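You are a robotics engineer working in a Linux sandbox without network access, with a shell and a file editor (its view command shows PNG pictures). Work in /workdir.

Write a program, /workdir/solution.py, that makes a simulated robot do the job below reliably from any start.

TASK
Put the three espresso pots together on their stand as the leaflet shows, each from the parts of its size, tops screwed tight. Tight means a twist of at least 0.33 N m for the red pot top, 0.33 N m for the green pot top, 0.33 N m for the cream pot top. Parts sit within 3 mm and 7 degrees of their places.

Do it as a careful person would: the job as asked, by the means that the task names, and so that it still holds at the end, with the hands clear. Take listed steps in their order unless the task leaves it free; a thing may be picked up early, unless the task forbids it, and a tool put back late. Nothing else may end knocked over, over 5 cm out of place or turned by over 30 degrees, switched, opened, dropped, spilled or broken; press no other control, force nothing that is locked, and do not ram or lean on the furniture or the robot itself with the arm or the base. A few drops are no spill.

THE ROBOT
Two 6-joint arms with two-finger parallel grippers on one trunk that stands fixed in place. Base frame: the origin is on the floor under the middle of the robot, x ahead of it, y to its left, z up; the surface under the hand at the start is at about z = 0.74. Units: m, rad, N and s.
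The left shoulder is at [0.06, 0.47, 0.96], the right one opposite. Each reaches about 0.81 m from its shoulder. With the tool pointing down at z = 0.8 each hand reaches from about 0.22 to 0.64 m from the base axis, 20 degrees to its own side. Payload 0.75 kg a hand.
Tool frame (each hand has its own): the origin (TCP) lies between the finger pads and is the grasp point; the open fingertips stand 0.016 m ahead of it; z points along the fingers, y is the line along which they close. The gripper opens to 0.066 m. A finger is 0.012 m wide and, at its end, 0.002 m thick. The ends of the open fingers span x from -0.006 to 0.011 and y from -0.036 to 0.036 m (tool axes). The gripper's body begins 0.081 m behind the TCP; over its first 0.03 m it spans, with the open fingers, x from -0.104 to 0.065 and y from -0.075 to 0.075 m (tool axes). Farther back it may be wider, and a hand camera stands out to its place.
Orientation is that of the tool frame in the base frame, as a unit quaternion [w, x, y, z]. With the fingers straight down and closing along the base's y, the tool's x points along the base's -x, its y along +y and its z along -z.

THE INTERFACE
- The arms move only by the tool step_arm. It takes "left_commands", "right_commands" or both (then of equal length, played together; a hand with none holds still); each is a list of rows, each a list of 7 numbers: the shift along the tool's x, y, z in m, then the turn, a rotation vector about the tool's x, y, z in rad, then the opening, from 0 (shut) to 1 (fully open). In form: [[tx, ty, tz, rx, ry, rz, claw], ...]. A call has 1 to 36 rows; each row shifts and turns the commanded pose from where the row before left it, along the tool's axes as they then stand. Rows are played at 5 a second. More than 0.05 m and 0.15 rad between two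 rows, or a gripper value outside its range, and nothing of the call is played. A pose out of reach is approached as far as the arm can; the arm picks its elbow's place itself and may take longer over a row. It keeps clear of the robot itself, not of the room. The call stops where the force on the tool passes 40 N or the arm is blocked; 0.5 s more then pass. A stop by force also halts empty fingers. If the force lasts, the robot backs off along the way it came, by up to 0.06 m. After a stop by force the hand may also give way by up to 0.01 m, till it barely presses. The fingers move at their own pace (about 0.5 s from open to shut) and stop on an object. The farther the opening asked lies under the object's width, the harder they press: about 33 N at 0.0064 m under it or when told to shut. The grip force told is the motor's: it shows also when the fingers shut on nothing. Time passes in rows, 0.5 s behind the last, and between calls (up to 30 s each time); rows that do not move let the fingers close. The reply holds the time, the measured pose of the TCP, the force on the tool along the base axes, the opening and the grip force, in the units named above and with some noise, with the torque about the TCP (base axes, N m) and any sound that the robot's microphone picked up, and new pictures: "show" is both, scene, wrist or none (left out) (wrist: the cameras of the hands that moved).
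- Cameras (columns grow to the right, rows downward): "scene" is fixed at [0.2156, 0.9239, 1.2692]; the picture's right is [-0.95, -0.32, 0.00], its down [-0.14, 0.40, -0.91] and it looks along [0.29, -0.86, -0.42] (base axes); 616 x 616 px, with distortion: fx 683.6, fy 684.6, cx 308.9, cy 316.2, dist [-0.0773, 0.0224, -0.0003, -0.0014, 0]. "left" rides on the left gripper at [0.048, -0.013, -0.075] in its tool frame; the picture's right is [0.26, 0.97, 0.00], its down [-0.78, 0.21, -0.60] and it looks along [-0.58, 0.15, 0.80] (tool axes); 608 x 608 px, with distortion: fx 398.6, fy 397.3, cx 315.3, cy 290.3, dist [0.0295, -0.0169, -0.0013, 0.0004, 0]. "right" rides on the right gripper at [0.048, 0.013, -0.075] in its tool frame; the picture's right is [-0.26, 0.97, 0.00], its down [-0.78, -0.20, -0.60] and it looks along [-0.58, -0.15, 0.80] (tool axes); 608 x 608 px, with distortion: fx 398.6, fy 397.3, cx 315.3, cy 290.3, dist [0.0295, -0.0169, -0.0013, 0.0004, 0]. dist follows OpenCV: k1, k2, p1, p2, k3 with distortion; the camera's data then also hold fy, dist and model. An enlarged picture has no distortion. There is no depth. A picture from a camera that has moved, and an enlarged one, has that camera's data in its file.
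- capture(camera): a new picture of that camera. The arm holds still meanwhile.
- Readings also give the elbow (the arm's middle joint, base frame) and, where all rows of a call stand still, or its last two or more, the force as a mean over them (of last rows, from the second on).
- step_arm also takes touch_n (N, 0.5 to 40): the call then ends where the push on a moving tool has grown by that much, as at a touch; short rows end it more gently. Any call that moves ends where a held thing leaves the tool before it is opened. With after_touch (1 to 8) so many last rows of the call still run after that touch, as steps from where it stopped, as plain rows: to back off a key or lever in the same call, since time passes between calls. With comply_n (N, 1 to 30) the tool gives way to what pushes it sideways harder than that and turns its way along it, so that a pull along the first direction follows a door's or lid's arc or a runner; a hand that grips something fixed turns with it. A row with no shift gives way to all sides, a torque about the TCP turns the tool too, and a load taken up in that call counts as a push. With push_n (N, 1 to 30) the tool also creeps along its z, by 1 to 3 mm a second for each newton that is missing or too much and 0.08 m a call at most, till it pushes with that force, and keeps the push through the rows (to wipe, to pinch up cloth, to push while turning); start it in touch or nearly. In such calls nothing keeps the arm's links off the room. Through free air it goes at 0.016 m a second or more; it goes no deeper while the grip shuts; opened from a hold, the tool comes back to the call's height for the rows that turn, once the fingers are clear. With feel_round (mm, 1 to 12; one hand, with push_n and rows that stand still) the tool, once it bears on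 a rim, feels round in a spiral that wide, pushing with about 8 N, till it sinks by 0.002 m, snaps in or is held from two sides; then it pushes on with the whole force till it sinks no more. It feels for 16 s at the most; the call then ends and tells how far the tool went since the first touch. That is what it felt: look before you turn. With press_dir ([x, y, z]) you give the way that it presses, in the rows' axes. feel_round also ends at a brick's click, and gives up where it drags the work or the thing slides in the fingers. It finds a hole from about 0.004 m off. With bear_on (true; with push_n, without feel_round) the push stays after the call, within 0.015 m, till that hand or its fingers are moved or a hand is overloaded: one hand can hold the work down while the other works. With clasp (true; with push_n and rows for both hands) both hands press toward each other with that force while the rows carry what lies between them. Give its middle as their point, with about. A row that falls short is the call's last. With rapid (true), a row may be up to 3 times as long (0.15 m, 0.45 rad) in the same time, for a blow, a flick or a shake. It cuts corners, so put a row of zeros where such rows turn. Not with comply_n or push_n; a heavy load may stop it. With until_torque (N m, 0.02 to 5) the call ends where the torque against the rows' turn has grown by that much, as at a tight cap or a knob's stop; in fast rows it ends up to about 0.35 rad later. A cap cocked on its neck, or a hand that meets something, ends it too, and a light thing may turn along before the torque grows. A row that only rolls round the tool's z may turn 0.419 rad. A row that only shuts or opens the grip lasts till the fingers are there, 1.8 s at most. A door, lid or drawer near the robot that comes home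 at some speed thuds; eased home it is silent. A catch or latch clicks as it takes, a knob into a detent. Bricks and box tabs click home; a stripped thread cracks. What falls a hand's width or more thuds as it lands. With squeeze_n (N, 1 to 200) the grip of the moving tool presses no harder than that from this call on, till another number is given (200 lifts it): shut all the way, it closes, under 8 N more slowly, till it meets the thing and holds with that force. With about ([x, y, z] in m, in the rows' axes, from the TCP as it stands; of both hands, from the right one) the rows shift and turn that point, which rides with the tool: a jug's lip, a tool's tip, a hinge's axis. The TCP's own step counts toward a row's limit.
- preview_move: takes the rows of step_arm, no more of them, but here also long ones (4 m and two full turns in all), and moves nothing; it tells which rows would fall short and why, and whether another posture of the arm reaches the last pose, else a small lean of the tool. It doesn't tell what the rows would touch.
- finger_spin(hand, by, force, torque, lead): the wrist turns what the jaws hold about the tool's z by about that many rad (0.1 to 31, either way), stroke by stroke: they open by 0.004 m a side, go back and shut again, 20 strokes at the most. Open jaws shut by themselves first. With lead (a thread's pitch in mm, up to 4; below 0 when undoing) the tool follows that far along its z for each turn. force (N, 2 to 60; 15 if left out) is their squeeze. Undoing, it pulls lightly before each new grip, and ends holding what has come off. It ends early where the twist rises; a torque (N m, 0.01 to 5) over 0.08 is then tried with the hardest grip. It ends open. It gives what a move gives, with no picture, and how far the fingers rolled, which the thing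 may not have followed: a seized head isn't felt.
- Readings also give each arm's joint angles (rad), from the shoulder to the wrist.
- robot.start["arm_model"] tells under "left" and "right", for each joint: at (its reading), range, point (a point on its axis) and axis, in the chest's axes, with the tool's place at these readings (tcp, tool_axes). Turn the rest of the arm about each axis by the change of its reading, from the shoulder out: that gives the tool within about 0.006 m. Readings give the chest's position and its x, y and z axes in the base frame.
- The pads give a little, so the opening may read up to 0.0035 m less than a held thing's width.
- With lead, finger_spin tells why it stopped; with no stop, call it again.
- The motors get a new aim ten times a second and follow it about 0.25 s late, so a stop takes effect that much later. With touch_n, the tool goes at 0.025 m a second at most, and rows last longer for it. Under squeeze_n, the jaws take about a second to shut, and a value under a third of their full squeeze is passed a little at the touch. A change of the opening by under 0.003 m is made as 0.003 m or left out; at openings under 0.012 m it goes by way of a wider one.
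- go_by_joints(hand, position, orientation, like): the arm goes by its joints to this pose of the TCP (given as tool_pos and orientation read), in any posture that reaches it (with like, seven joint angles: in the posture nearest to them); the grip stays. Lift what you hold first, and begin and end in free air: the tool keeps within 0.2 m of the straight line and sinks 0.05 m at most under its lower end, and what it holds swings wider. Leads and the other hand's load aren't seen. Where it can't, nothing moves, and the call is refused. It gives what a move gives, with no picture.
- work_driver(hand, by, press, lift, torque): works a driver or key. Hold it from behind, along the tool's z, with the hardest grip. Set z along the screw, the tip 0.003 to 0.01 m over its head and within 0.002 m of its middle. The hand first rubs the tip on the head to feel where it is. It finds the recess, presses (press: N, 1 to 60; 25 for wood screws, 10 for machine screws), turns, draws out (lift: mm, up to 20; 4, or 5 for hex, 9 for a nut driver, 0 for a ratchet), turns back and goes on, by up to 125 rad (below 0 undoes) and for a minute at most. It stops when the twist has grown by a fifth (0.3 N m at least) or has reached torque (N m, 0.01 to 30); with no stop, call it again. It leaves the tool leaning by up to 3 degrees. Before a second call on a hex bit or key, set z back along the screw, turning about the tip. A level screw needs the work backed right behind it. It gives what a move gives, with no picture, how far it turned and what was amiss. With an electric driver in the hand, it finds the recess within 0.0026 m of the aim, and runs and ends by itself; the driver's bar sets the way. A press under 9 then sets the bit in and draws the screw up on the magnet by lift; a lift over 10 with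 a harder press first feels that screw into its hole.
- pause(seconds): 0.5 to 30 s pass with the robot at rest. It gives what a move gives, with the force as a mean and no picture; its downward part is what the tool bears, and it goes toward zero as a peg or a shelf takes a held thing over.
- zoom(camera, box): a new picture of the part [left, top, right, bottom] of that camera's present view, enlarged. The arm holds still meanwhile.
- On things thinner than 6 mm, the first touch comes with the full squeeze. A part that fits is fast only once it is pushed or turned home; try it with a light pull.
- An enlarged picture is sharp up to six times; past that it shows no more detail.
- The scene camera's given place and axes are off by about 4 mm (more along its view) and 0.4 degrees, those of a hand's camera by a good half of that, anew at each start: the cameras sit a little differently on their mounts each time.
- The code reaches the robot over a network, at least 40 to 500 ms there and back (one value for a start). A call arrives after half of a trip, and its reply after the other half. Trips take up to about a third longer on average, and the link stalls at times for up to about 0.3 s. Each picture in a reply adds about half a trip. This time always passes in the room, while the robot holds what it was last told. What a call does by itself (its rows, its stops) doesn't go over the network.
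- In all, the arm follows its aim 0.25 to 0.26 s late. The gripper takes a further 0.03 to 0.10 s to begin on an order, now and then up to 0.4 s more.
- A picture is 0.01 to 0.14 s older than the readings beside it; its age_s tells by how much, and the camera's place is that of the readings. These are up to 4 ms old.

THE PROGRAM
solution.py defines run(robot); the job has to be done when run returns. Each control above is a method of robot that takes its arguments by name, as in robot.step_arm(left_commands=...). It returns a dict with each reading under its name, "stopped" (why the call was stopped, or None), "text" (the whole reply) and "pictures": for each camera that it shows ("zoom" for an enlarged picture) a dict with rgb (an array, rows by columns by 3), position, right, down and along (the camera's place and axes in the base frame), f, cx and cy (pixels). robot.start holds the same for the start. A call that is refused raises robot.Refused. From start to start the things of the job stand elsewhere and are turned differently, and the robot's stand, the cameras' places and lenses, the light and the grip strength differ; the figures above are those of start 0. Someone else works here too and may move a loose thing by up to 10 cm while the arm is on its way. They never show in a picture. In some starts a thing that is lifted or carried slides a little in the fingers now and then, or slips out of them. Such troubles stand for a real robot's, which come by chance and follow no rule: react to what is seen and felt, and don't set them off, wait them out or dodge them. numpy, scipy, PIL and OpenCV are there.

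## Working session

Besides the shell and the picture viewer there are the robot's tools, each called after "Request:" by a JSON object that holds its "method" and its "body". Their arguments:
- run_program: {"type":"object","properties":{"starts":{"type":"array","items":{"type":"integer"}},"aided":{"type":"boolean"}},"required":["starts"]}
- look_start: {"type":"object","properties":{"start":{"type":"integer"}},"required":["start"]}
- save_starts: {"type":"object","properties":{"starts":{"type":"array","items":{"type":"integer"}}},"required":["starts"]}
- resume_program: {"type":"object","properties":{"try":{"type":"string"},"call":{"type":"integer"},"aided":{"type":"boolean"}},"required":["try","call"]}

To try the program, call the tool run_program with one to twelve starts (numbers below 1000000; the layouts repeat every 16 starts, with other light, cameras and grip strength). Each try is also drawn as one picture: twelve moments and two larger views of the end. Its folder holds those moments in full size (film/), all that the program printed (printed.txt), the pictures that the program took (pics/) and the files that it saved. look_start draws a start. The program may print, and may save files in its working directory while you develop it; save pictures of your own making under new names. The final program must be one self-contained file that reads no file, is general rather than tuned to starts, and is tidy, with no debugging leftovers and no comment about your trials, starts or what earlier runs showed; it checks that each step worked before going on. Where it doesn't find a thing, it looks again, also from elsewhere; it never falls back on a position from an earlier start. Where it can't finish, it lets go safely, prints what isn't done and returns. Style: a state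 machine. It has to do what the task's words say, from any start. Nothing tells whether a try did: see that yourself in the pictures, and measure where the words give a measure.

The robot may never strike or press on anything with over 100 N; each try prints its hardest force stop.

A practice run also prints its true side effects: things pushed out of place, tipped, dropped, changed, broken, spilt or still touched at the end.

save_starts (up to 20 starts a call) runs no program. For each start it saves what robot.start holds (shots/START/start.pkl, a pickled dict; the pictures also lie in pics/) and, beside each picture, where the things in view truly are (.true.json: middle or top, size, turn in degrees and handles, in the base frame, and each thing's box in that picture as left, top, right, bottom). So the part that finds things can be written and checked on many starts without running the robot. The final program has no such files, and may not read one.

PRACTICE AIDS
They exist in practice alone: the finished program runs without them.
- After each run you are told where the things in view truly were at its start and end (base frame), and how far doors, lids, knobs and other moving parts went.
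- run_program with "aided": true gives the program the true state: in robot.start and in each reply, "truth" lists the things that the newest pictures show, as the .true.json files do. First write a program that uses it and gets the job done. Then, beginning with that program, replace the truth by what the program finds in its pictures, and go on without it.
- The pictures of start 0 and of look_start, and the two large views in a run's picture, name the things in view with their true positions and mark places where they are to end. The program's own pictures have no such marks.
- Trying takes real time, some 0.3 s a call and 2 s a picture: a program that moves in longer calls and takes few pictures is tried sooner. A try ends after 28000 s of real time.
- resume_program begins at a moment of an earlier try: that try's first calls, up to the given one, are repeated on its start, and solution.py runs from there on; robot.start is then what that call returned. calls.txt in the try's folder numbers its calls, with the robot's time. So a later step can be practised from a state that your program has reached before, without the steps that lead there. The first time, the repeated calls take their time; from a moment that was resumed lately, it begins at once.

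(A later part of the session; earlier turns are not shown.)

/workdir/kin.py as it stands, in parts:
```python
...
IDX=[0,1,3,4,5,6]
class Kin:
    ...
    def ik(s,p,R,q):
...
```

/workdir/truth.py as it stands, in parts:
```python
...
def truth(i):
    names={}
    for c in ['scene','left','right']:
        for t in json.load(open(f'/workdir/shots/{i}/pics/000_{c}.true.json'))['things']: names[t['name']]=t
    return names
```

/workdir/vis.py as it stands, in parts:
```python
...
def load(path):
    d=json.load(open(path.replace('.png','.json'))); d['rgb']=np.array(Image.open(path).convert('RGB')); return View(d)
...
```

Request:
{"method": "run_program", "body": {"starts": [1,2,3]}}

```text
start 1: the program ran to its end; ended at 62 s after 60 calls; force stops 0; side effects: none; picture: runs/005_start1/film.png
truly, at the start (base frame, m): pot stand middle [0.419, 0.131, 0.749], turned -86.0 degrees; small pot boiler middle [0.452, 0.428, 0.773], turned -165.0 degrees; small coffee basket middle [0.583, -0.025, 0.763], turned -112.0 degrees; small gasket middle [0.408, -0.16, 0.757], turned -90.0 degrees; small filter disc middle [0.328, -0.248, 0.757], turned -90.0 degrees; red pot lid middle [0.49, -0.072, 0.764], turned -90.0 degrees; medium pot boiler middle [0.555, 0.395, 0.777], turned -90.0 degrees; medium coffee basket middle [0.542, -0.332, 0.767], turned 104.0 degrees; medium gasket middle [0.408, -0.248, 0.757], turned -90.0 degrees; medium filter disc middle [0.328, -0.072, 0.757], turned -90.0 degrees; green pot lid middle [0.698, -0.132, 0.756], turned 84.0 degrees; large pot boiler middle [0.296, 0.357, 0.781], turned 41.0 degrees; large coffee basket middle [0.451, -0.35, 0.771], turned -92.0 degrees; large gasket middle [0.408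, -0.072, 0.757], turned -90.0 degrees; large filter disc middle [0.328, -0.16, 0.757], turned -90.0 degrees; cream pot lid middle [0.49, -0.16, 0.764], turned -90.0 degrees
truly, at the end (base frame, m): pot stand middle [0.419, 0.131, 0.749], turned -86.0 degrees; small pot boiler middle [0.452, 0.428, 0.773], turned -165.0 degrees; small coffee basket middle [0.583, -0.025, 0.763], turned -112.0 degrees; small gasket middle [0.408, -0.16, 0.757], turned -90.0 degrees; small filter disc middle [0.328, -0.248, 0.757], turned -90.0 degrees; red pot lid middle [0.49, -0.072, 0.764], turned -90.0 degrees; medium pot boiler middle [0.555, 0.395, 0.777], turned -90.0 degrees; medium coffee basket middle [0.542, -0.332, 0.767], turned 104.0 degrees; medium gasket middle [0.408, -0.248, 0.757], turned -90.0 degrees; medium filter disc middle [0.328, -0.072, 0.757], turned -90.0 degrees; green pot lid middle [0.698, -0.132, 0.756], turned 84.0 degrees; large pot boiler middle [0.296, 0.357, 0.781], turned 41.0 degrees; large coffee basket middle [0.451, -0.35, 0.771], turned -92.0 degrees; large gasket middle [0.408, -0.072, 0.757], turned -90.0 degrees; large filter disc middle [0.328, -0.16, 0.757], turned -90.0 degrees; cream pot lid middle [0.49, -0.16, 0.764], turned -90.0 degrees

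start 2: the program ran to its end; ended at 68 s after 60 calls; force stops 0; side effects: none; picture: runs/005_start2/film.png
truly, at the start (base frame, m): pot stand middle [0.449, 0.027, 0.749], turned -26.0 degrees; small pot boiler middle [0.785, 0.303, 0.765], turned 101.0 degrees; small coffee basket middle [0.661, -0.317, 0.763], turned 37.0 degrees; small gasket middle [0.396, -0.289, 0.757], turned -94.0 degrees; small filter disc middle [0.31, -0.371, 0.757], turned -94.0 degrees; red pot lid middle [0.503, -0.199, 0.764], turned -164.0 degrees; medium pot boiler middle [0.553, 0.332, 0.777], turned 174.0 degrees; medium coffee basket middle [0.558, -0.3, 0.777], turned -94.0 degrees; medium gasket middle [0.39, -0.376, 0.757], turned -94.0 degrees; medium filter disc middle [0.323, -0.195, 0.757], turned -94.0 degrees; green pot lid middle [0.696, -0.536, 0.756], turned -64.0 degrees; large pot boiler middle [0.377, 0.282, 0.781], turned 1.0 degrees; large coffee basket middle [0.514, -0.535, 0.771], turned -150.0 degrees; large gasket middle [0.403, -0.201, 0.757], turned -94.0 degrees; large filter disc middle [0.317, -0.283, 0.757], turned -94.0 degrees; cream pot lid middle [0.478, -0.294, 0.764], turned -94.0 degrees
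truly, at the end (base frame, m): pot stand middle [0.449, 0.027, 0.749], turned -26.0 degrees; small pot boiler middle [0.785, 0.303, 0.765], turned 101.0 degrees; small coffee basket middle [0.661, -0.317, 0.763], turned 37.0 degrees; small gasket middle [0.396, -0.289, 0.757], turned -94.0 degrees; red pot lid middle [0.503, -0.199, 0.764], turned -164.0 degrees; medium pot boiler middle [0.553, 0.332, 0.777], turned 174.0 degrees; medium coffee basket middle [0.558, -0.3, 0.777], turned -94.0 degrees; medium gasket middle [0.39, -0.376, 0.757], turned -94.0 degrees; medium filter disc middle [0.323, -0.195, 0.757], turned -94.0 degrees; green pot lid middle [0.696, -0.536, 0.756], turned -64.0 degrees; large pot boiler middle [0.377, 0.282, 0.781], turned 1.0 degrees; large coffee basket middle [0.514, -0.535, 0.771], turned -150.0 degrees; large gasket middle [0.403, -0.201, 0.757], turned -94.0 degrees; cream pot lid middle [0.478, -0.294, 0.764], turned -94.0 degrees; red pot top middle [0.292, 0.422, 0.779], turned 44.0 degrees; green pot top middle [0.44, 0.474, 0.783], turned 107.0 degrees

start 3: the program ran to its end; ended at 59 s after 60 calls; force stops 0; side effects: none; picture: runs/005_start3/film.png
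truly, at the start (base frame, m): pot stand middle [0.475, 0.012, 0.749], turned 176.0 degrees; small pot boiler middle [0.402, 0.219, 0.773], turned 91.0 degrees; small coffee basket middle [0.312, -0.188, 0.763], turned 176.0 degrees; small gasket middle [0.408, -0.36, 0.757], turned -90.0 degrees; small filter disc middle [0.328, -0.448, 0.757], turned -90.0 degrees; red pot lid middle [0.286, -0.056, 0.756], turned 70.0 degrees; medium pot boiler middle [0.647, 0.209, 0.769], turned -113.0 degrees; medium coffee basket middle [0.627, -0.371, 0.767], turned 170.0 degrees; medium gasket middle [0.408, -0.448, 0.757], turned -90.0 degrees; medium filter disc middle [0.328, -0.272, 0.757], turned -90.0 degrees; green pot lid middle [0.505, -0.574, 0.756], turned -41.0 degrees; large pot boiler middle [0.296, 0.226, 0.781], turned 36.0 degrees; large coffee basket middle [0.57, -0.448, 0.78], turned -90.0 degrees; large gasket middle [0.408, -0.272, 0.757], turned -90.0 degrees; large filter disc middle [0.328, -0.36, 0.757], turned -90.0 degrees; cream pot lid middle [0.49, -0.36, 0.764], turned -90.0 degrees
truly, at the end (base frame, m): pot stand middle [0.475, 0.012, 0.749], turned 176.0 degrees; small pot boiler middle [0.402, 0.219, 0.773], turned 91.0 degrees; small filter disc middle [0.328, -0.448, 0.757], turned -90.0 degrees; red pot lid middle [0.286, -0.056, 0.756], turned 70.0 degrees; medium pot boiler middle [0.647, 0.209, 0.769], turned -113.0 degrees; medium coffee basket middle [0.627, -0.371, 0.767], turned 170.0 degrees; large pot boiler middle [0.296, 0.226, 0.781], turned 36.0 degrees; large gasket middle [0.408, -0.272, 0.757], turned -90.0 degrees; large filter disc middle [0.328, -0.36, 0.757], turned -90.0 degrees; cream pot lid middle [0.49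, -0.36, 0.764], turned -90.0 degrees; red pot top middle [0.295, 0.369, 0.779], turned 92.0 degrees; green pot top middle [0.435, 0.363, 0.783], turned 91.0 degrees; cream pot top middle [0.745, 0.417, 0.779], turned 43.0 degrees; boiler board middle [0.445, 0.299, 0.744], turned -89.0 degrees; funnel board middle [0.45, -0.36, 0.765], turned -90.0 degrees; espresso pot set leaflet middle [0.749, -0.087, 0.873], turned -94.0 degrees
```

```bash
cd /workdir; ls -d runs/*; ls -la --time-style=full-iso runs/00[5-7]*/log.jsonl;  python3 - <<'EOF'
import json,pickle,glob
from kin import *
for i in(1,2):
  s=pickle.load(open(f'shots/{i}/start.pkl','rb'))
  L=[json.loads(l) for l in open(glob.glob(f'runs/*_start{i}/log.jsonl')[-1])]
  k=0
  for r in L:
    if r['tag']=='pause':print('pause',((np.array(r[h+'_joint angles'])[IDX]-q0)*1e3).round(0))
    if not r['tag'].startswith('stair'):continue
    h=r['tag'][6:];K=Kin(s['arm_model'][h]);c=r['cmd'][h]
    if i==2 and h=='right':break
    q=np.array(r[h+'_joint angles'])[IDX]
    qc=K.ik(np.array(c[0]),np.array(c[1]),q)
    if k%15==0:print(h,q);q0=q;p0=np.array(r[h+'_tool_pos'])
    print(k%15,'q',((q-q0)*1e3).round(0),'qc-q',((qc-q)*1e3).round(0),((r[h+'_tool_pos']-p0)*1e3).round(1))
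    k+=1
EOF
```

```text
runs/002_start0
runs/003_start0
runs/004_start0
runs/005_start1
runs/005_start2
runs/005_start3
-rw-r--r-- 1 agent agent 116544 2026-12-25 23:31:29.434586802 +0000 runs/005_start1/log.jsonl
-rw-r--r-- 1 agent agent 116422 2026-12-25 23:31:31.313339174 +0000 runs/005_start2/log.jsonl
-rw-r--r-- 1 agent agent 116638 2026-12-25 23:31:28.894540862 +0000 runs/005_start3/log.jsonl
left [0.454 0.639 1.215 0.007 1.395 0.005]
0 q [0. 0. 0. 0. 0. 0.] qc-q [ 3. -2. -7.  4.  5.  1.] [0. 0. 0.]
1 q [0. 0. 3. 0. 0. 0.] qc-q [ 3. -1. -9.  5.  6.  2.] [-0.5  0.3 -0.9]
2 q [ 2.  3.  3.  3. 10.  2.] qc-q [ 2. -3. -8.  3. -3.  1.] [-3.5 -0.1 -2.9]
3 q [ 2.  5.  3.  3. 10.  2.] qc-q [ 3. -4. -7.  4. -2.  2.] [-3.6 -0.1 -3.4]
4 q [ 2.  5.  1.  3. 10.  2.] qc-q [ 4. -3. -4.  5. -1.  3.] [-4.  -0.6 -3.4]
5 q [ 3.  7.  3.  7. 10.  4.] qc-q [ 3. -4. -5.  2.  0.  2.] [-4.3 -1.4 -3.7]
6 q [ 3.  7.  3.  7. 10.  4.] qc-q [ 4. -3. -4.  3.  1.  3.] [-4.5 -1.4 -3.9]
7 q [5. 9. 5. 7. 8. 5.] qc-q [ 3. -4. -5.  4.  4.  3.] [-5.7 -2.  -5.7]
8 q [ 5. 10.  5.  9. 10.  5.] qc-q [ 3. -4. -4.  3.  3.  4.] [-6.2 -2.6 -6.2]
9 q [ 7. 10.  5.  9. 10.  5.] qc-q [ 2. -3. -3.  4.  4.  5.] [-6.5 -2.9 -6.5]
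10 q [ 9. 15.  8.  9. 13.  7.] qc-q [ 1. -7. -5.  5.  2.  4.] [-8.7 -2.5 -9.3]
11 q [10. 15.  8.  9. 13.  9.] qc-q [ 0. -6. -4.  6.  3.  3.] [-9.4 -3.6 -9.7]
12 q [10. 15.  8. 12. 13. 14.] qc-q [ 1. -5. -3.  4.  4. -1.] [-9.7 -4.2 -9.6]
13 q [10. 15.  8. 12. 13. 14.] qc-q [ 2. -4. -2.  5.  5.  0.] [-9.9 -4.1 -9.8]
14 q [10. 19. 10. 12. 13. 14.] qc-q [ 3. -7. -3.  6.  6.  1.] [-10.3  -4.1 -11.3]
pause [10. 19. 12. 16. 13. 14.]
right [0.454 0.639 1.216 0.01  1.395 0.002]
0 q [0. 0. 0. 0. 0. 0.] qc-q [ 3. -2. -8.  1.  5.  4.] [0. 0. 0.]
1 q [0. 2. 0. 0. 0. 0.] qc-q [ 4. -3. -7.  2.  6.  5.] [-0.2  0.3 -0.1]
2 q [3. 3. 0. 0. 1. 1.] qc-q [ 1. -3. -6.  3.  6.  5.] [-1.5  1.5 -1.3]
3 q [3. 3. 0. 0. 1. 1.] qc-q [ 2. -2. -5.  4.  7.  6.] [-1.6  1.6 -1.4]
4 q [ 5.  5.  0.  0.  3. 12.] qc-q [ 1. -3. -4.  5.  6. -4.] [-2.2  1.8 -2.6]
5 q [ 5.  7.  0.  7.  6. 12.] qc-q [ 1. -4. -3. -1.  4. -3.] [-3.6  2.4 -3.1]
6 q [ 5.  7.  2.  7.  6. 12.] qc-q [ 2. -3. -4.  0.  5. -2.] [-3.9  2.4 -3.5]
7 q [ 5. 10.  4.  7.  6. 12.] qc-q [ 3. -5. -5.  1.  6. -1.] [-4.7  2.  -5.2]
8 q [ 7. 10.  7.  7.  6. 14.] qc-q [ 2. -4. -7.  2.  7. -2.] [-5.7  2.5 -5.9]
9 q [ 7. 12.  7.  7. 10. 15.] qc-q [ 2. -5. -6.  3.  4. -2.] [-6.8  2.7 -7. ]
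10 q [ 9. 14.  7.  7. 12. 15.] qc-q [ 1. -6. -5.  4.  3. -1.] [-7.4  2.8 -8.1]
11 q [10. 14.  7.  7. 12. 17.] qc-q [ 1. -5. -4.  5.  4. -2.] [-7.7  3.2 -8.2]
12 q [10. 15.  9. 13. 13. 15.] qc-q [ 1. -5. -5.  0.  4.  1.] [-9.5  3.9 -9.1]
13 q [10. 15.  9. 13. 13. 15.] qc-q [ 2. -4. -4.  1.  5.  2.] [-9.6  3.9 -9.3]
14 q [10. 15. 13. 13. 13. 15.] qc-q [ 3. -3. -7.  2.  6.  3.] [-10.4   3.5 -10.3]
pause [10. 17. 14. 13. 13. 17.]
left [0.456 0.646 1.203 0.007 1.405 0.005]
0 q [0. 0. 0. 0. 0. 0.] qc-q [ 1. -9.  6.  4. -5.  1.] [0. 0. 0.]
1 q [0. 0. 1. 2. 0. 2.] qc-q [ 2. -8.  6.  3. -4.  0.] [-1.1 -0.5 -0.9]
2 q [ 0.  0. 10.  2. -5.  2.] qc-q [ 2. -7. -2.  4.  2.  1.] [-2.6  0.  -3.3]
3 q [ 1.  2. 12.  5. -5.  2.] qc-q [ 2. -8. -3.  2.  3.  2.] [-3.  -0.5 -3.5]
4 q [ 1.  2. 12.  5. -5.  2.] qc-q [ 3. -7. -2.  3.  4.  3.] [-3.1 -0.5 -3.7]
5 q [ 3.  3. 12.  5.  0.  4.] qc-q [ 1. -7. -1.  4.  0.  2.] [-4.6 -0.7 -4.8]
6 q [ 3.  3. 12.  5.  0.  4.] qc-q [ 2. -6. -0.  5.  1.  3.] [-4.8 -0.8 -5. ]
7 q [ 3.  3. 12.  9.  0.  4.] qc-q [ 3. -5.  1.  2.  2.  4.] [-5.4 -1.2 -5.2]
8 q [ 3.  5. 15.  9.  3.  4.] qc-q [ 3. -6. -1.  3.  0.  5.] [-6.5 -1.  -6.3]
9 q [ 3.  7. 15.  9.  5.  5.] qc-q [ 4. -7. -0.  4. -1.  5.] [-7.2 -0.8 -7.1]
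10 q [ 5.  7. 15. 12.  5.  5.] qc-q [ 3. -6.  1.  2.  0.  6.] [-7.8 -1.6 -7.4]
11 q [ 5.  7. 19. 12.  3.  5.] qc-q [ 4. -5. -2.  3.  3.  7.] [-8.6 -1.5 -8.4]
12 q [ 5.  7. 20. 16.  3.  5.] qc-q [ 4. -4. -2.  0.  4.  8.] [-9.2 -1.9 -8.7]
13 q [ 7. 10. 20. 16.  7.  9.] qc-q [ 3. -6. -1.  1.  1.  5.] [-10.8  -2.3 -10.3]
14 q [ 7. 10. 20. 16.  7.  9.] qc-q [ 4. -5. -0.  2.  2.  6.] [-10.9  -2.5 -10.5]
pause [ 8. 12. 22. 16.  7.  9.]
```

```bash
cd /workdir && ls && cat kin.py && cat vis.py && cat devlib.py
```

```text
devlib.py
e1.py
e2.py
exp.py
fitstand.py
fs2.py
kin.py
mont.py
pics
runs
shots
side.py
solution.py
stand0.pkl
stand1.pkl
start0
truth.py
v
vis.py
import numpy as np
from scipy.spatial.transform import Rotation as Rot
np.set_printoptions(precision=4,suppress=True,linewidth=200)
def R_of(q): return Rot.from_quat([q[1],q[2],q[3],q[0]]).as_matrix()
IDX=[0,1,3,4,5,6]
class Kin:
    def __init__(s,m,chest=(0,0,0.9601)):
        s.at=np.array(m['at'])[IDX]; s.pt=np.array(m['point'])[IDX]+chest
        s.ax=np.array(m['axis'])[IDX]; s.ax/=np.linalg.norm(s.ax,axis=1)[:,None]
        s.tcp=np.array(m['tcp'])+chest; s.R=Rot.from_matrix(np.array(m['tool_axes']).T).as_matrix()
    def fk(s,q,jac=False):
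        R=np.eye(3);t=np.zeros(3);A=[];P=[]
        for i in range(6):
            A.append(R@s.ax[i]);P.append(R@s.pt[i]+t)
            Ri=Rot.from_rotvec(s.ax[i]*(q[i]-s.at[i])).as_matrix()
            t=t+R@(s.pt[i]-Ri@s.pt[i]);R=R@Ri
        p=R@s.tcp+t
        if jac:
            J=np.array([np.r_[np.cross(a,p-c),a] for a,c in zip(A,P)]).T
            return p,R@s.R,J
        return p,R@s.R
    def ik(s,p,R,q):
        q=np.array(q,float)
        for _ in range(30):
            p0,R0,J=s.fk(q,True)
            e=np.r_[p-p0,Rot.from_matrix(R@R0.T).as_rotvec()]
            if np.abs(e).max()<1e-7:break
            d=np.linalg.solve(J.T@J+1e-7*np.eye(6),J.T@e)
            q+=d*min(1,0.3/np.abs(d).max())
        return q
import numpy as np, cv2, json
from scipy.spatial.transform import Rotation as Rot
from PIL import Image
np.set_printoptions(precision=4,suppress=True,linewidth=200)
def rv(w): return cv2.Rodrigues(np.asarray(w,float))[0]
def Rz(a): return rv([0,0,a])
class View:
    def __init__(s,pic):
        s.rgb=pic['rgb']; s.h,s.w=s.rgb.shape[:2]
        s.R=Rot.from_matrix(np.array([pic['right'],pic['down'],pic['along']]).T).as_matrix(); s.p=np.array(pic['position'],float)
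        s.f=np.array([pic['f'],pic.get('fy',pic['f'])]); s.c=np.array([pic['cx'],pic['cy']]); s.dist=np.array(pic.get('dist',np.zeros(5)),float)
        s.R0=s.R.copy(); s.p0=s.p.copy()
        s.img=cv2.GaussianBlur(np.sqrt(s.rgb.astype(np.float32)+10)*16,(0,0),0.8)
    def pix(s,Xc):
        x=Xc[...,0]/Xc[...,2];y=Xc[...,1]/Xc[...,2];r2=np.minimum(x*x+y*y,2.0);k1,k2,p1,p2,k3=s.dist
        g=1+r2*(k1+r2*(k2+r2*k3))
        return np.stack([x*g+2*p1*x*y+p2*(r2+2*x*x),y*g+p1*(r2+2*y*y)+2*p2*x*y],-1)*s.f+s.c
    def project(s,X): return s.pix((np.asarray(X)-s.p)@s.R)
    def ray(s,uv):
        K=np.array([[s.f[0],0,s.c[0]],[0,s.f[1],s.c[1]],[0,0,1]])
        n=cv2.undistortPoints(np.asarray(uv,float).reshape(-1,1,2),K,s.dist).reshape(-1,2)
        return np.c_[n,np.ones(len(n))]@s.R.T
    def onplane(s,uv,z):
        d=s.ray(uv); return s.p+d*((z-s.p[2])/d[:,2])[:,None]
    def topview(s,c,half,res,z):
        g=np.arange(-half,half,res); X,Y=np.meshgrid(c[0]+g,c[1]-g)
        uv=s.project(np.stack([X,Y,np.full_like(X,z)],-1)).astype(np.float32)
        return cv2.remap(s.rgb,uv[...,0],uv[...,1],cv2.INTER_CUBIC)
def load(path):
    d=json.load(open(path.replace('.png','.json'))); d['rgb']=np.array(Image.open(path).convert('RGB')); return View(d)
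def draw(v,pts,scale=1,col=(255,0,0),im=None):
    if im is None: im=cv2.resize(v.rgb,None,fx=scale,fy=scale,interpolation=cv2.INTER_CUBIC)
    for u in (v.project(pts)+.5)*scale-.5:
        if np.all(np.abs(u)<5000): cv2.circle(im,(int(u[0]*16),int(u[1]*16)),8,col,-1,cv2.LINE_AA,4)
    return im

def edges(v,X,T,L,sig=None,thr=3.0,dark=True):
    """returns found pixel, normal, strength for model points X with tangents T"""
    u=v.project(X); t=v.project(X+1e-4*T)-u; t/=np.linalg.norm(t,axis=1)[:,None]+1e-12
    n=np.c_[-t[:,1],t[:,0]]
    s=np.arange(-L-1,L+1.01,0.5)
    prof=0
    for k in (-1.5,0,1.5):
        q=(u[:,None]+n[:,None]*s[None,:,None]+k*t[:,None]).astype(np.float32)
        prof=prof+cv2.remap(v.img,q[...,0],q[...,1],cv2.INTER_LINEAR,borderMode=cv2.BORDER_REPLICATE)/3
    g=np.linalg.norm(prof[:,2:]-prof[:,:-2],axis=2)/1.732; s=s[1:-1]
    pk=(g[:,1:-1]>=g[:,:-2])&(g[:,1:-1]>g[:,2:])&(g[:,1:-1]>thr)
    sig=sig or L/1.5
    sc=np.where(pk,np.sqrt(g[:,1:-1])*np.exp(-.5*(s[1:-1]/sig)**2),0)
    i=sc.argmax(1)+1; r=np.arange(len(u))
    a,b,c=g[r,i-1],g[r,i],g[r,i+1]
    off=s[i]+.25*(a-c)/np.minimum(a-2*b+c,-1e-6)
    ok=(sc.max(1)>0)&(u[:,0]>3)&(u[:,1]>3)&(u[:,0]<v.w-4)&(u[:,1]<v.h-4)&(((X-v.p)@v.R)[:,2]>.02)
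    if dark: ok&=prof.max(2).min(1)>130
    return u+n*off[:,None],n,np.where(ok,b,0)
def circle(c,r,n=72):
    a=np.arange(n)*2*np.pi/n; e=np.c_[np.cos(a),np.sin(a),0*a]
    return np.array(c)+r*e,np.c_[-e[:,1],e[:,0],0*a],e
def seg(a,b,n=30):
    a=np.array(a,float);b=np.array(b,float);k=(np.arange(n)+.5)/n
    return a+k[:,None]*(b-a),np.tile((b-a)/np.linalg.norm(b-a),(n,1))
import json,time
def toolR(az,lean,roll=0.0):
    R0=np.diag([-1.,1,-1])
    return Rot.from_euler('z',az).as_matrix()@Rot.from_euler('y',-lean).as_matrix()@R0@Rot.from_euler('z',roll).as_matrix()
SH={'left':np.array([.06,.47]),'right':np.array([.06,-.47])}
class Dev:
    def __init__(s,robot):
        s.robot=robot;s.log=open('log.jsonl','w');s.r=robot.start;s.n=0
        s.cmd={h:[np.array(s.r[h+'_tool_pos']),R_of(s.r[h+'_orientation'])] for h in('left','right')}
        s.K={h:Kin(s.r['arm_model'][h]) for h in SH}; s.claw={h:1.0 for h in SH}
        s.rec('start',s.r)
    def rec(s,tag,r):
        d={k:v for k,v in r.items() if k not in('pictures','arm_model')}
        d['tag']=tag;d['n']=s.n; d['cmd']={h:[c[0].tolist(),c[1].tolist()] for h,c in s.cmd.items()}
        s.log.write(json.dumps(d,default=str)+'\n'); s.log.flush()
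        if 'left_tool_pos' in r: s.r=r
        return r
    def call(s,name,tag=None,**kw):
        s.n+=1
        return s.rec(tag or name,getattr(s.robot,name)(**kw))
    def q(s,h): return np.array(s.r[h+'_joint angles'])[IDX]
    def move(s,h,p,R,step=0.03,tag='move',hold=0,**kw):
        p0,R0=s.cmd[h]; p=np.array(p,float)
        w=Rot.from_matrix(R0.T@R).as_rotvec()
        n=max(1,int(np.ceil(max(np.linalg.norm(p-p0)/step,np.linalg.norm(w)/0.12))))
        rows=[];Rc=R0
        for i in range(n):
            rows.append([*(Rc.T@(p-p0)/n),*(w/n),s.claw[h]]); Rc=Rc@Rot.from_rotvec(w/n).as_matrix()
        rows+=[[0,0,0,0,0,0,s.claw[h]]]*hold
        rows=[[float(x) for x in r] for r in rows]
        s.cmd[h]=[p,R]
        r=s.call('step_arm',tag,**{h+'_commands':rows},**kw)
        if r['stopped']:print('stopped',s.n,r['stopped'])
        return r
    def gbj(s,h,p,R):
        x=Rot.from_matrix(R).as_quat(); s.cmd[h]=[np.array(p,float),R]
        return s.call('go_by_joints',hand=h,position=[float(v) for v in p],orientation=[float(x[i]) for i in(3,0,1,2)],like=s.r[h+'_joint angles'])
    def zoom_at(s,cam,X,rad,pic=None):
        if cam=='scene': v=View(s.robot.start['pictures']['scene'] if pic is None else pic)
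        else: v=View(pic)
        u=v.project(np.array(X));h=max(51,rad*v.f[0]/((np.array(X)-v.p)@v.R[:,2]));h=min(h,300)
        u=np.clip(u,h,v.w-h)
        return s.call('zoom',camera=cam,box=[int(u[0]-h),int(u[1]-h),int(u[0]-h)+int(2*h),int(u[1]-h)+int(2*h)])
    def snap(s,cam,name=None):
        r=s.call('capture',camera=cam);s.save(r['pictures'][cam],name or cam);return r['pictures'][cam]
    def save(s,p,name):
        f='c%04d_%s'%(s.n,name);Image.fromarray(p['rgb']).save(f+'.png',compress_level=1)
        json.dump({k:(np.asarray(v).tolist()) for k,v in p.items() if k!='rgb'},open(f+'.json','w'))
```

```bash
cd /workdir && cat fitstand.py && cat e2.py && cat truth.py && cat exp.py
```

```text
from vis import *
import glob,pickle,sys
from scipy.optimize import least_squares
S0=np.array([.471,-.042,.74]);RS=Rz(np.radians(-71))
shape=np.r_[-74,-55,66,-53.5,-2.5,54.5,37.2,41.3,45.5,4.6,18,12.5,.6]/1e3
def model(sh,cam):
    X=[];T=[];K=[];B=[]
    up=np.array([0,0,1.])
    for i in range(3):
        c=sh[2*i:2*i+2];ro=sh[6+i];ri=ro-sh[9]
        for r,z,side,b in((ro,sh[10],1,1),(ri,sh[10],-1,1),(ro,sh[11],1,-1),(ri,sh[11],-1,-1)):
            x,t,e=circle([*c,z],r); d=cam-x; d/=np.linalg.norm(d,axis=1)[:,None]
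            X.append(x);T.append(t);f=(e*d).sum(1);K.append(f*side>.15);B.append(0*x+up*b)
    C=np.array([[1,1],[-1,1],[-1,-1],[1,-1]])*[.125-sh[12],.1085-sh[12]]
    for i in range(4):
        for z,s in((sh[11]-sh[12],-1),(sh[12],1)):
            x,t=seg([*C[i],z],[*C[(i+1)%4],z],40);e=np.cross(t,[0,0,1]);f=(e*(cam-x)).sum(1)
            X.append(x);T.append(t);K.append((f*s>0)&(s<0));B.append(e)
    return np.vstack(X)@RS.T+S0,np.vstack(T)@RS.T,np.concatenate(K),np.vstack(B)@RS.T
def sedges(v,X,T,B,L):
    u=v.project(X); t=v.project(X+1e-4*T)-u; t/=np.linalg.norm(t,axis=1)[:,None]+1e-12
    n=np.c_[-t[:,1],t[:,0]]; n*=np.sign(((v.project(X+1e-4*B)-u)*n).sum(1))[:,None]
    s=np.arange(-L-1,L+1.01,0.5);prof=0
    for k in (-1.5,0,1.5):
        q=(u[:,None]+n[:,None]*s[None,:,None]+k*t[:,None]).astype(np.float32)
        prof=prof+cv2.remap(v.img,q[...,0],q[...,1],cv2.INTER_LINEAR,borderMode=cv2.BORDER_REPLICATE).mean(2)/3
    g=prof[:,2:]-prof[:,:-2]; s=s[1:-1]
    pk=(g[:,1:-1]>=g[:,:-2])&(g[:,1:-1]>g[:,2:])&(g[:,1:-1]>2.5)
    sc=np.where(pk,np.abs(g[:,1:-1])*np.exp(-.5*(s[1:-1]/L)**2),0)
    i=sc.argmax(1)+1; r=np.arange(len(u))
    a,b,c=g[r,i-1],g[r,i],g[r,i+1]
    off=s[i]+.25*(a-c)/np.minimum(a-2*b+c,-1e-6)
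    ok=(sc.max(1)>0)&(u[:,0]>3)&(u[:,1]>3)&(u[:,0]<v.w-4)&(u[:,1]<v.h-4)&(((X-v.p)@v.R)[:,2]>.02)&(b<45)
    return u+n*off[:,None],n,np.where(ok,b,0)
def setpose(v,x): v.R=rv(x[3:])@v.R0; v.p=v.p0+x[:3]
def fit(v,sh,x,Ls):
    for L in Ls:
        setpose(v,x);X,T,K,B=model(sh,(v.p-S0)@RS)
        u,n,w=sedges(v,X,T,B,L);K&=w>0
        def f(x):
            setpose(v,x);return ((v.project(X[K])-u[K])*n[K]).sum(1)
        r=least_squares(f,x,loss='cauchy',f_scale=L/6,x_scale=.01,max_nfev=8);x=r.x
    setpose(v,x)
    return x,(u,n,K),np.median(np.abs(r.fun))
if __name__=='__main__':
    fs,xs,_=pickle.load(open('stand0.pkl','rb'))
    V=[load(f) for f in fs]
    xs=[np.r_[-.005,-.009,.008,np.radians([-1.2,-.6,3.2])] if 'left' in f else np.r_[0,.011,.004,np.radians([.6,-2.2,2.3])] for f in fs]
    for it in range(4):
        ms=[]
        for i,v in enumerate(V):
            xs[i],m,e=fit(v,shape,xs[i],(24,18,12,8,6,4,3) if it<2 else (4,3,2));ms.append(m)
            if it==3:print(fs[i][-13:],(xs[i][:3]*1e3).round(1),np.degrees(xs[i][3:]).round(2),m[2].sum(),round(e,2))
        ns=len(shape)
        def fv(i,sh,x):
            v=V[i];u,n,K=ms[i];setpose(v,x);X=model(sh,(v.p-S0)@RS)[0];return ((v.project(X[K])-u[K])*n[K]).sum(1)
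        for _ in range(5):
            H=np.eye(ns)*1e4;g=np.zeros(ns);keep=[]
            for i in range(len(V)):
                z=np.r_[shape,xs[i]];r=fv(i,shape,xs[i])
                J=np.array([(fv(i,(z+d)[:ns],(z+d)[ns:])-r)/1e-6 for d in np.eye(len(z))*1e-6]).T
                w=1/(1+(r/.5)**2);A=J.T@(J*w[:,None]);b=J.T@(w*r);Ai=np.linalg.inv(A[ns:,ns:])
                H+=A[:ns,:ns]-A[:ns,ns:]@Ai@A[ns:,:ns];g+=b[:ns]-A[:ns,ns:]@Ai@b[ns:];keep.append((Ai,A[ns:,:ns],b[ns:]))
            H[10,10]+=1e12;H[12,12]+=1e12
            d=-np.linalg.solve(H,g);shape=shape+d
            for i,(Ai,A,b) in enumerate(keep): xs[i]=xs[i]-Ai@(b+A@d)
        print(shape*1e3)
    pickle.dump((fs,xs,shape),open('stand1.pkl','wb'))
    ims=[]
    for i in (5,16):
        v=V[i];setpose(v,xs[i]);X,T,K,B=model(shape,(v.p-S0)@RS);ims.append(draw(v,X[K],col=(0,0,255)))
    Image.fromarray(np.hstack(ims)).save('v/a.png')
from fitstand import *
from kin import *
fs,xs,shape=pickle.load(open('stand1.pkl','rb'))
s=pickle.load(open('shots/0/start.pkl','rb'))
L=[json.loads(l) for l in open('runs/003_start0/log.jsonl')]
L=[dict(L[i-1],tag=r['tag']) for i,r in enumerate(L) if r['tag'] in('cap left','cap right')]
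for h in('left','right'):
    K=Kin(s['arm_model'][h]);D=[]
    v=View(s['pictures'][h]);p,R=K.fk(K.at);mp=(v.p0-s[h+'_tool_pos'])@R;mR=R.T@v.R0;print(mp,mR.T)
    for i,(f,x,r) in enumerate(zip(fs,xs,L)):
        if r['tag'][4:]!=h or i in(12,13):continue
        v=load(f);Rt=v.R0@mR.T;pt=v.p0-Rt@mp
        q=K.ik(pt,Rt,np.array(r[h+'_joint angles'])[IDX]);D.append((q,v.p0+x[:3],rv(x[3:])@v.R0))
    for flex in(0,1):
        def res(z):
            o=[]
            for q,pc,Rc in D:
                p,R,J=K.fk(q,True)
                dq=z[:6]*.04+flex*z[12:18]*.05*(-J[2])
                p,R=K.fk(q+dq);p=p+R@(mp+z[6:9]*.0025);R=R@rv(z[9:12]*.004)@mR
                Rg=Rz(z[20]*.005);p=S0+Rg@(p-S0)+[z[18]*3e-4,z[19]*3e-4,0];R=Rg@R
                o.append(np.r_[(p-pc)/3e-4,Rot.from_matrix(R@Rc.T).as_rotvec()/.0012])
            return np.r_[np.ravel(o),z]
        r=least_squares(res,np.zeros(21));z=r.x;e=r.fun[:-21].reshape(-1,6)
        print(h,flex,'off',(z[:6]*40).round(0),'mount',(z[6:9]*2.5).round(1),(z[9:12]*4).round(1),'flex',(z[12:18]*50).round(0),z[18:].round(1))
        print(' rms mm',(e[:,:3].std(0)*.3).round(2),'mrad',(e[:,3:].std(0)*1.2).round(1))
    print(np.c_[e[:,:3]*.3,e[:,3:]*1.2].round(1))
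import json,numpy as np
def truth(i):
    names={}
    for c in ['scene','left','right']:
        for t in json.load(open(f'/workdir/shots/{i}/pics/000_{c}.true.json'))['things']: names[t['name']]=t
    return names
def run(robot):
    d=Dev(robot)
    for h in('left','right'):
        s=1 if h=='left' else -1
        d.gbj(h,[.52,s*.25,.92],toolR(-s*.45,0))
        for c in(1,.8,.6,.4,.25,1):
            d.claw[h]=c;d.move(h,*d.cmd[h],hold=3)
            d.snap(h,'%s_%d'%(h,d.r[h+'_opening']*1e4+.5))
        q0=d.K[h].ik(*d.cmd[h],d.q(h))
        q0=q0+np.array([.01,.05,.03,.01,.02,.01])
        d.move(h,*d.K[h].fk(q0),hold=2)
        for k in range(1,16):
            d.move(h,*d.K[h].fk(q0+k*np.array([.0007,.001,.001,.001,.001,.001])),tag='stair '+h)
        d.call('pause',seconds=3)
```

View /workdir/start0/pics/000_scene.png

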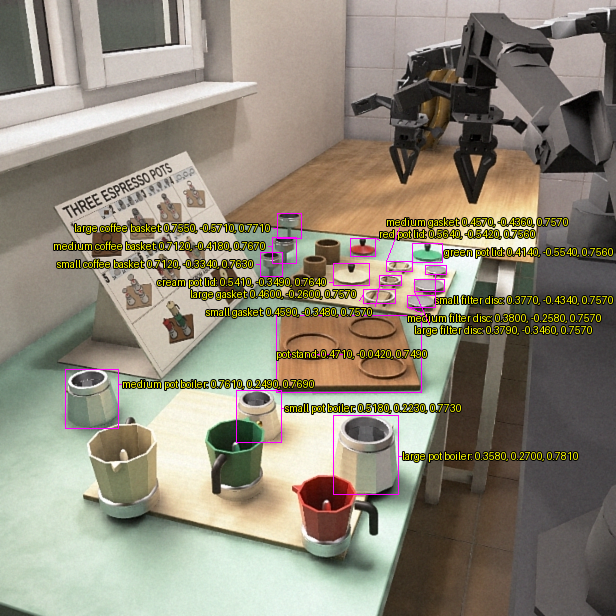

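```bash
cd /workdir && python3 -c "
from truth import *
for i in (0,1):
    for k,t in truth(i).items(): print(i,k,{a:b for a,b in t.items() if a not in('name','box')})
"; ls runs/004_start0 | head -50; ls runs/004_start0/pics | wc -l; cat side.py
```

```text
0 pot stand {'centre': [0.471, -0.042, 0.749], 'size': [0.25, 0.217, 0.018], 'yaw': -71.0, 'tilt': 0, 'foot_top_z': [0.74, 0.758]}
0 small pot boiler {'centre': [0.518, 0.223, 0.773], 'size': [0.061, 0.064, 0.05], 'yaw': -152.0, 'tilt': 0, 'foot_top_z': [0.748, 0.798]}
0 small coffee basket {'centre': [0.712, -0.334, 0.763], 'size': [0.044, 0.044, 0.046], 'yaw': -54.0, 'tilt': 0, 'foot_top_z': [0.74, 0.786]}
0 small gasket {'centre': [0.459, -0.348, 0.757], 'size': [0.045, 0.045, 0.004], 'yaw': -91.0, 'tilt': 0, 'foot_top_z': [0.755, 0.758]}
0 small filter disc {'centre': [0.377, -0.434, 0.757], 'size': [0.045, 0.045, 0.004], 'yaw': -91.0, 'tilt': 0, 'foot_top_z': [0.755, 0.759]}
0 red pot lid {'centre': [0.564, -0.542, 0.756], 'size': [0.062, 0.059, 0.033], 'yaw': -92.0, 'tilt': 0, 'foot_top_z': [0.74, 0.773]}
0 medium pot boiler {'centre': [0.761, 0.249, 0.769], 'size': [0.068, 0.072, 0.058], 'yaw': 99.0, 'tilt': 0, 'foot_top_z': [0.74, 0.798]}
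0 medium coffee basket {'centre': [0.712, -0.418, 0.767], 'size': [0.052, 0.052, 0.054], 'yaw': 77.0, 'tilt': 0, 'foot_top_z': [0.74, 0.794]}
0 medium gasket {'centre': [0.457, -0.436, 0.757], 'size': [0.053, 0.053, 0.004], 'yaw': -91.0, 'tilt': 0, 'foot_top_z': [0.755, 0.758]}
0 medium filter disc {'centre': [0.38, -0.258, 0.757], 'size': [0.053, 0.053, 0.004], 'yaw': -91.0, 'tilt': 0, 'foot_top_z': [0.755, 0.759]}
0 green pot lid {'centre': [0.414, -0.554, 0.756], 'size': [0.07, 0.067, 0.033], 'yaw': 140.0, 'tilt': 0, 'foot_top_z': [0.74, 0.773]}
0 large pot boiler {'centre': [0.358, 0.27, 0.781], 'size': [0.076, 0.08, 0.066], 'yaw': -4.0, 'tilt': 0, 'foot_top_z': [0.748, 0.814]}
0 large coffee basket {'centre': [0.755, -0.571, 0.771], 'size': [0.06, 0.06, 0.062], 'yaw': 111.0, 'tilt': 0, 'foot_top_z': [0.74, 0.802]}
0 large gasket {'centre': [0.46, -0.26, 0.757], 'size': [0.061, 0.061, 0.004], 'yaw': -91.0, 'tilt': 0, 'foot_top_z': [0.755, 0.758]}
0 large filter disc {'centre': [0.379, -0.346, 0.757], 'size': [0.061, 0.061, 0.004], 'yaw': -91.0, 'tilt': 0, 'foot_top_z': [0.755, 0.759]}
0 cream pot lid {'centre': [0.541, -0.349, 0.764], 'size': [0.078, 0.074, 0.033], 'yaw': -91.0, 'tilt': 0, 'foot_top_z': [0.748, 0.781]}
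1 pot stand {'centre': [0.419, 0.131, 0.749], 'size': [0.25, 0.217, 0.018], 'yaw': -86.0, 'tilt': 0, 'foot_top_z': [0.74, 0.758]}
1 small pot boiler {'centre': [0.452, 0.428, 0.773], 'size': [0.061, 0.064, 0.05], 'yaw': -165.0, 'tilt': 0, 'foot_top_z': [0.748, 0.798]}
1 small coffee basket {'centre': [0.583, -0.025, 0.763], 'size': [0.044, 0.044, 0.046], 'yaw': -112.0, 'tilt': 0, 'foot_top_z': [0.74, 0.786]}
1 small gasket {'centre': [0.408, -0.16, 0.757], 'size': [0.045, 0.045, 0.004], 'yaw': -90.0, 'tilt': 0, 'foot_top_z': [0.755, 0.758]}
1 small filter disc {'centre': [0.328, -0.248, 0.757], 'size': [0.045, 0.045, 0.004], 'yaw': -90.0, 'tilt': 0, 'foot_top_z': [0.755, 0.759]}
1 red pot lid {'centre': [0.49, -0.072, 0.764], 'size': [0.062, 0.059, 0.033], 'yaw': -90.0, 'tilt': 0, 'foot_top_z': [0.748, 0.781]}
1 medium pot boiler {'centre': [0.555, 0.395, 0.777], 'size': [0.068, 0.072, 0.058], 'yaw': -90.0, 'tilt': 0, 'foot_top_z': [0.748, 0.806]}
1 medium coffee basket {'centre': [0.542, -0.332, 0.767], 'size': [0.052, 0.052, 0.054], 'yaw': 104.0, 'tilt': 0, 'foot_top_z': [0.74, 0.794]}
1 medium gasket {'centre': [0.408, -0.248, 0.757], 'size': [0.053, 0.053, 0.004], 'yaw': -90.0, 'tilt': 0, 'foot_top_z': [0.755, 0.758]}
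1 medium filter disc {'centre': [0.328, -0.072, 0.757], 'size': [0.053, 0.053, 0.004], 'yaw': -90.0, 'tilt': 0, 'foot_top_z': [0.755, 0.759]}
1 green pot lid {'centre': [0.698, -0.132, 0.756], 'size': [0.07, 0.067, 0.033], 'yaw': 84.0, 'tilt': 0, 'foot_top_z': [0.74, 0.773]}
1 large pot boiler {'centre': [0.296, 0.357, 0.781], 'size': [0.076, 0.08, 0.066], 'yaw': 41.0, 'tilt': 0, 'foot_top_z': [0.748, 0.814]}
1 large coffee basket {'centre': [0.451, -0.35, 0.771], 'size': [0.06, 0.06, 0.062], 'yaw': -92.0, 'tilt': 0, 'foot_top_z': [0.74, 0.802]}
1 large gasket {'centre': [0.408, -0.072, 0.757], 'size': [0.061, 0.061, 0.004], 'yaw': -90.0, 'tilt': 0, 'foot_top_z': [0.755, 0.758]}
1 large filter disc {'centre': [0.328, -0.16, 0.757], 'size': [0.061, 0.061, 0.004], 'yaw': -90.0, 'tilt': 0, 'foot_top_z': [0.755, 0.759]}
1 cream pot lid {'centre': [0.49, -0.16, 0.764], 'size': [0.078, 0.074, 0.033], 'yaw': -90.0, 'tilt': 0, 'foot_top_z': [0.748, 0.781]}
calls.txt
film
film.png
log.jsonl
pics
printed.txt
solution.py
144
from vis import *
def side(v,c,half=.05,z0=-.015,z1=.085,res=.0001*1.6,grid=True):
    c=np.array(c);d=c-v.p;d[2]=0;d/=np.linalg.norm(d);r=np.array([d[1],-d[0],0])
    a=np.arange(-half,half,res);z=np.arange(z1,z0,-res);A,Z=np.meshgrid(a,z)
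    uv=v.project(c+A[...,None]*r+Z[...,None]*np.array([0,0,1.])).astype(np.float32)
    im=cv2.remap(v.rgb,uv[...,0],uv[...,1],cv2.INTER_CUBIC)
    for k in range(-100,200,10):
        x=int((k*.001+half)/res);y=int((z1-k*.001)/res)
        for kk in range(-100,200,10):
            yy=int((z1-kk*.001)/res); cv2.circle(im,(x,yy),1,(255,0,255),-1)
        cv2.putText(im,str(k),(x-8,12),0,.35,(255,0,0));cv2.putText(im,str(k),(0,y+4),0,.35,(255,0,0))
    return im
if __name__=='__main__':
    P='runs/004_start0/pics/%03d_zoom.png'
    o=np.array([0,0,0])
    ims=[side(load(P%12),[.358,.27,.748]),side(load(P%13),[.755,-.571,.74]),side(load(P%19),[.3753,.3937,.752],z0=-.005,z1=.095),side(load(P%11),[.414,-.554,.74])]
    Image.fromarray(np.vstack([np.hstack(ims[:2]),np.hstack(ims[2:4])])).save('v/a.png')
```

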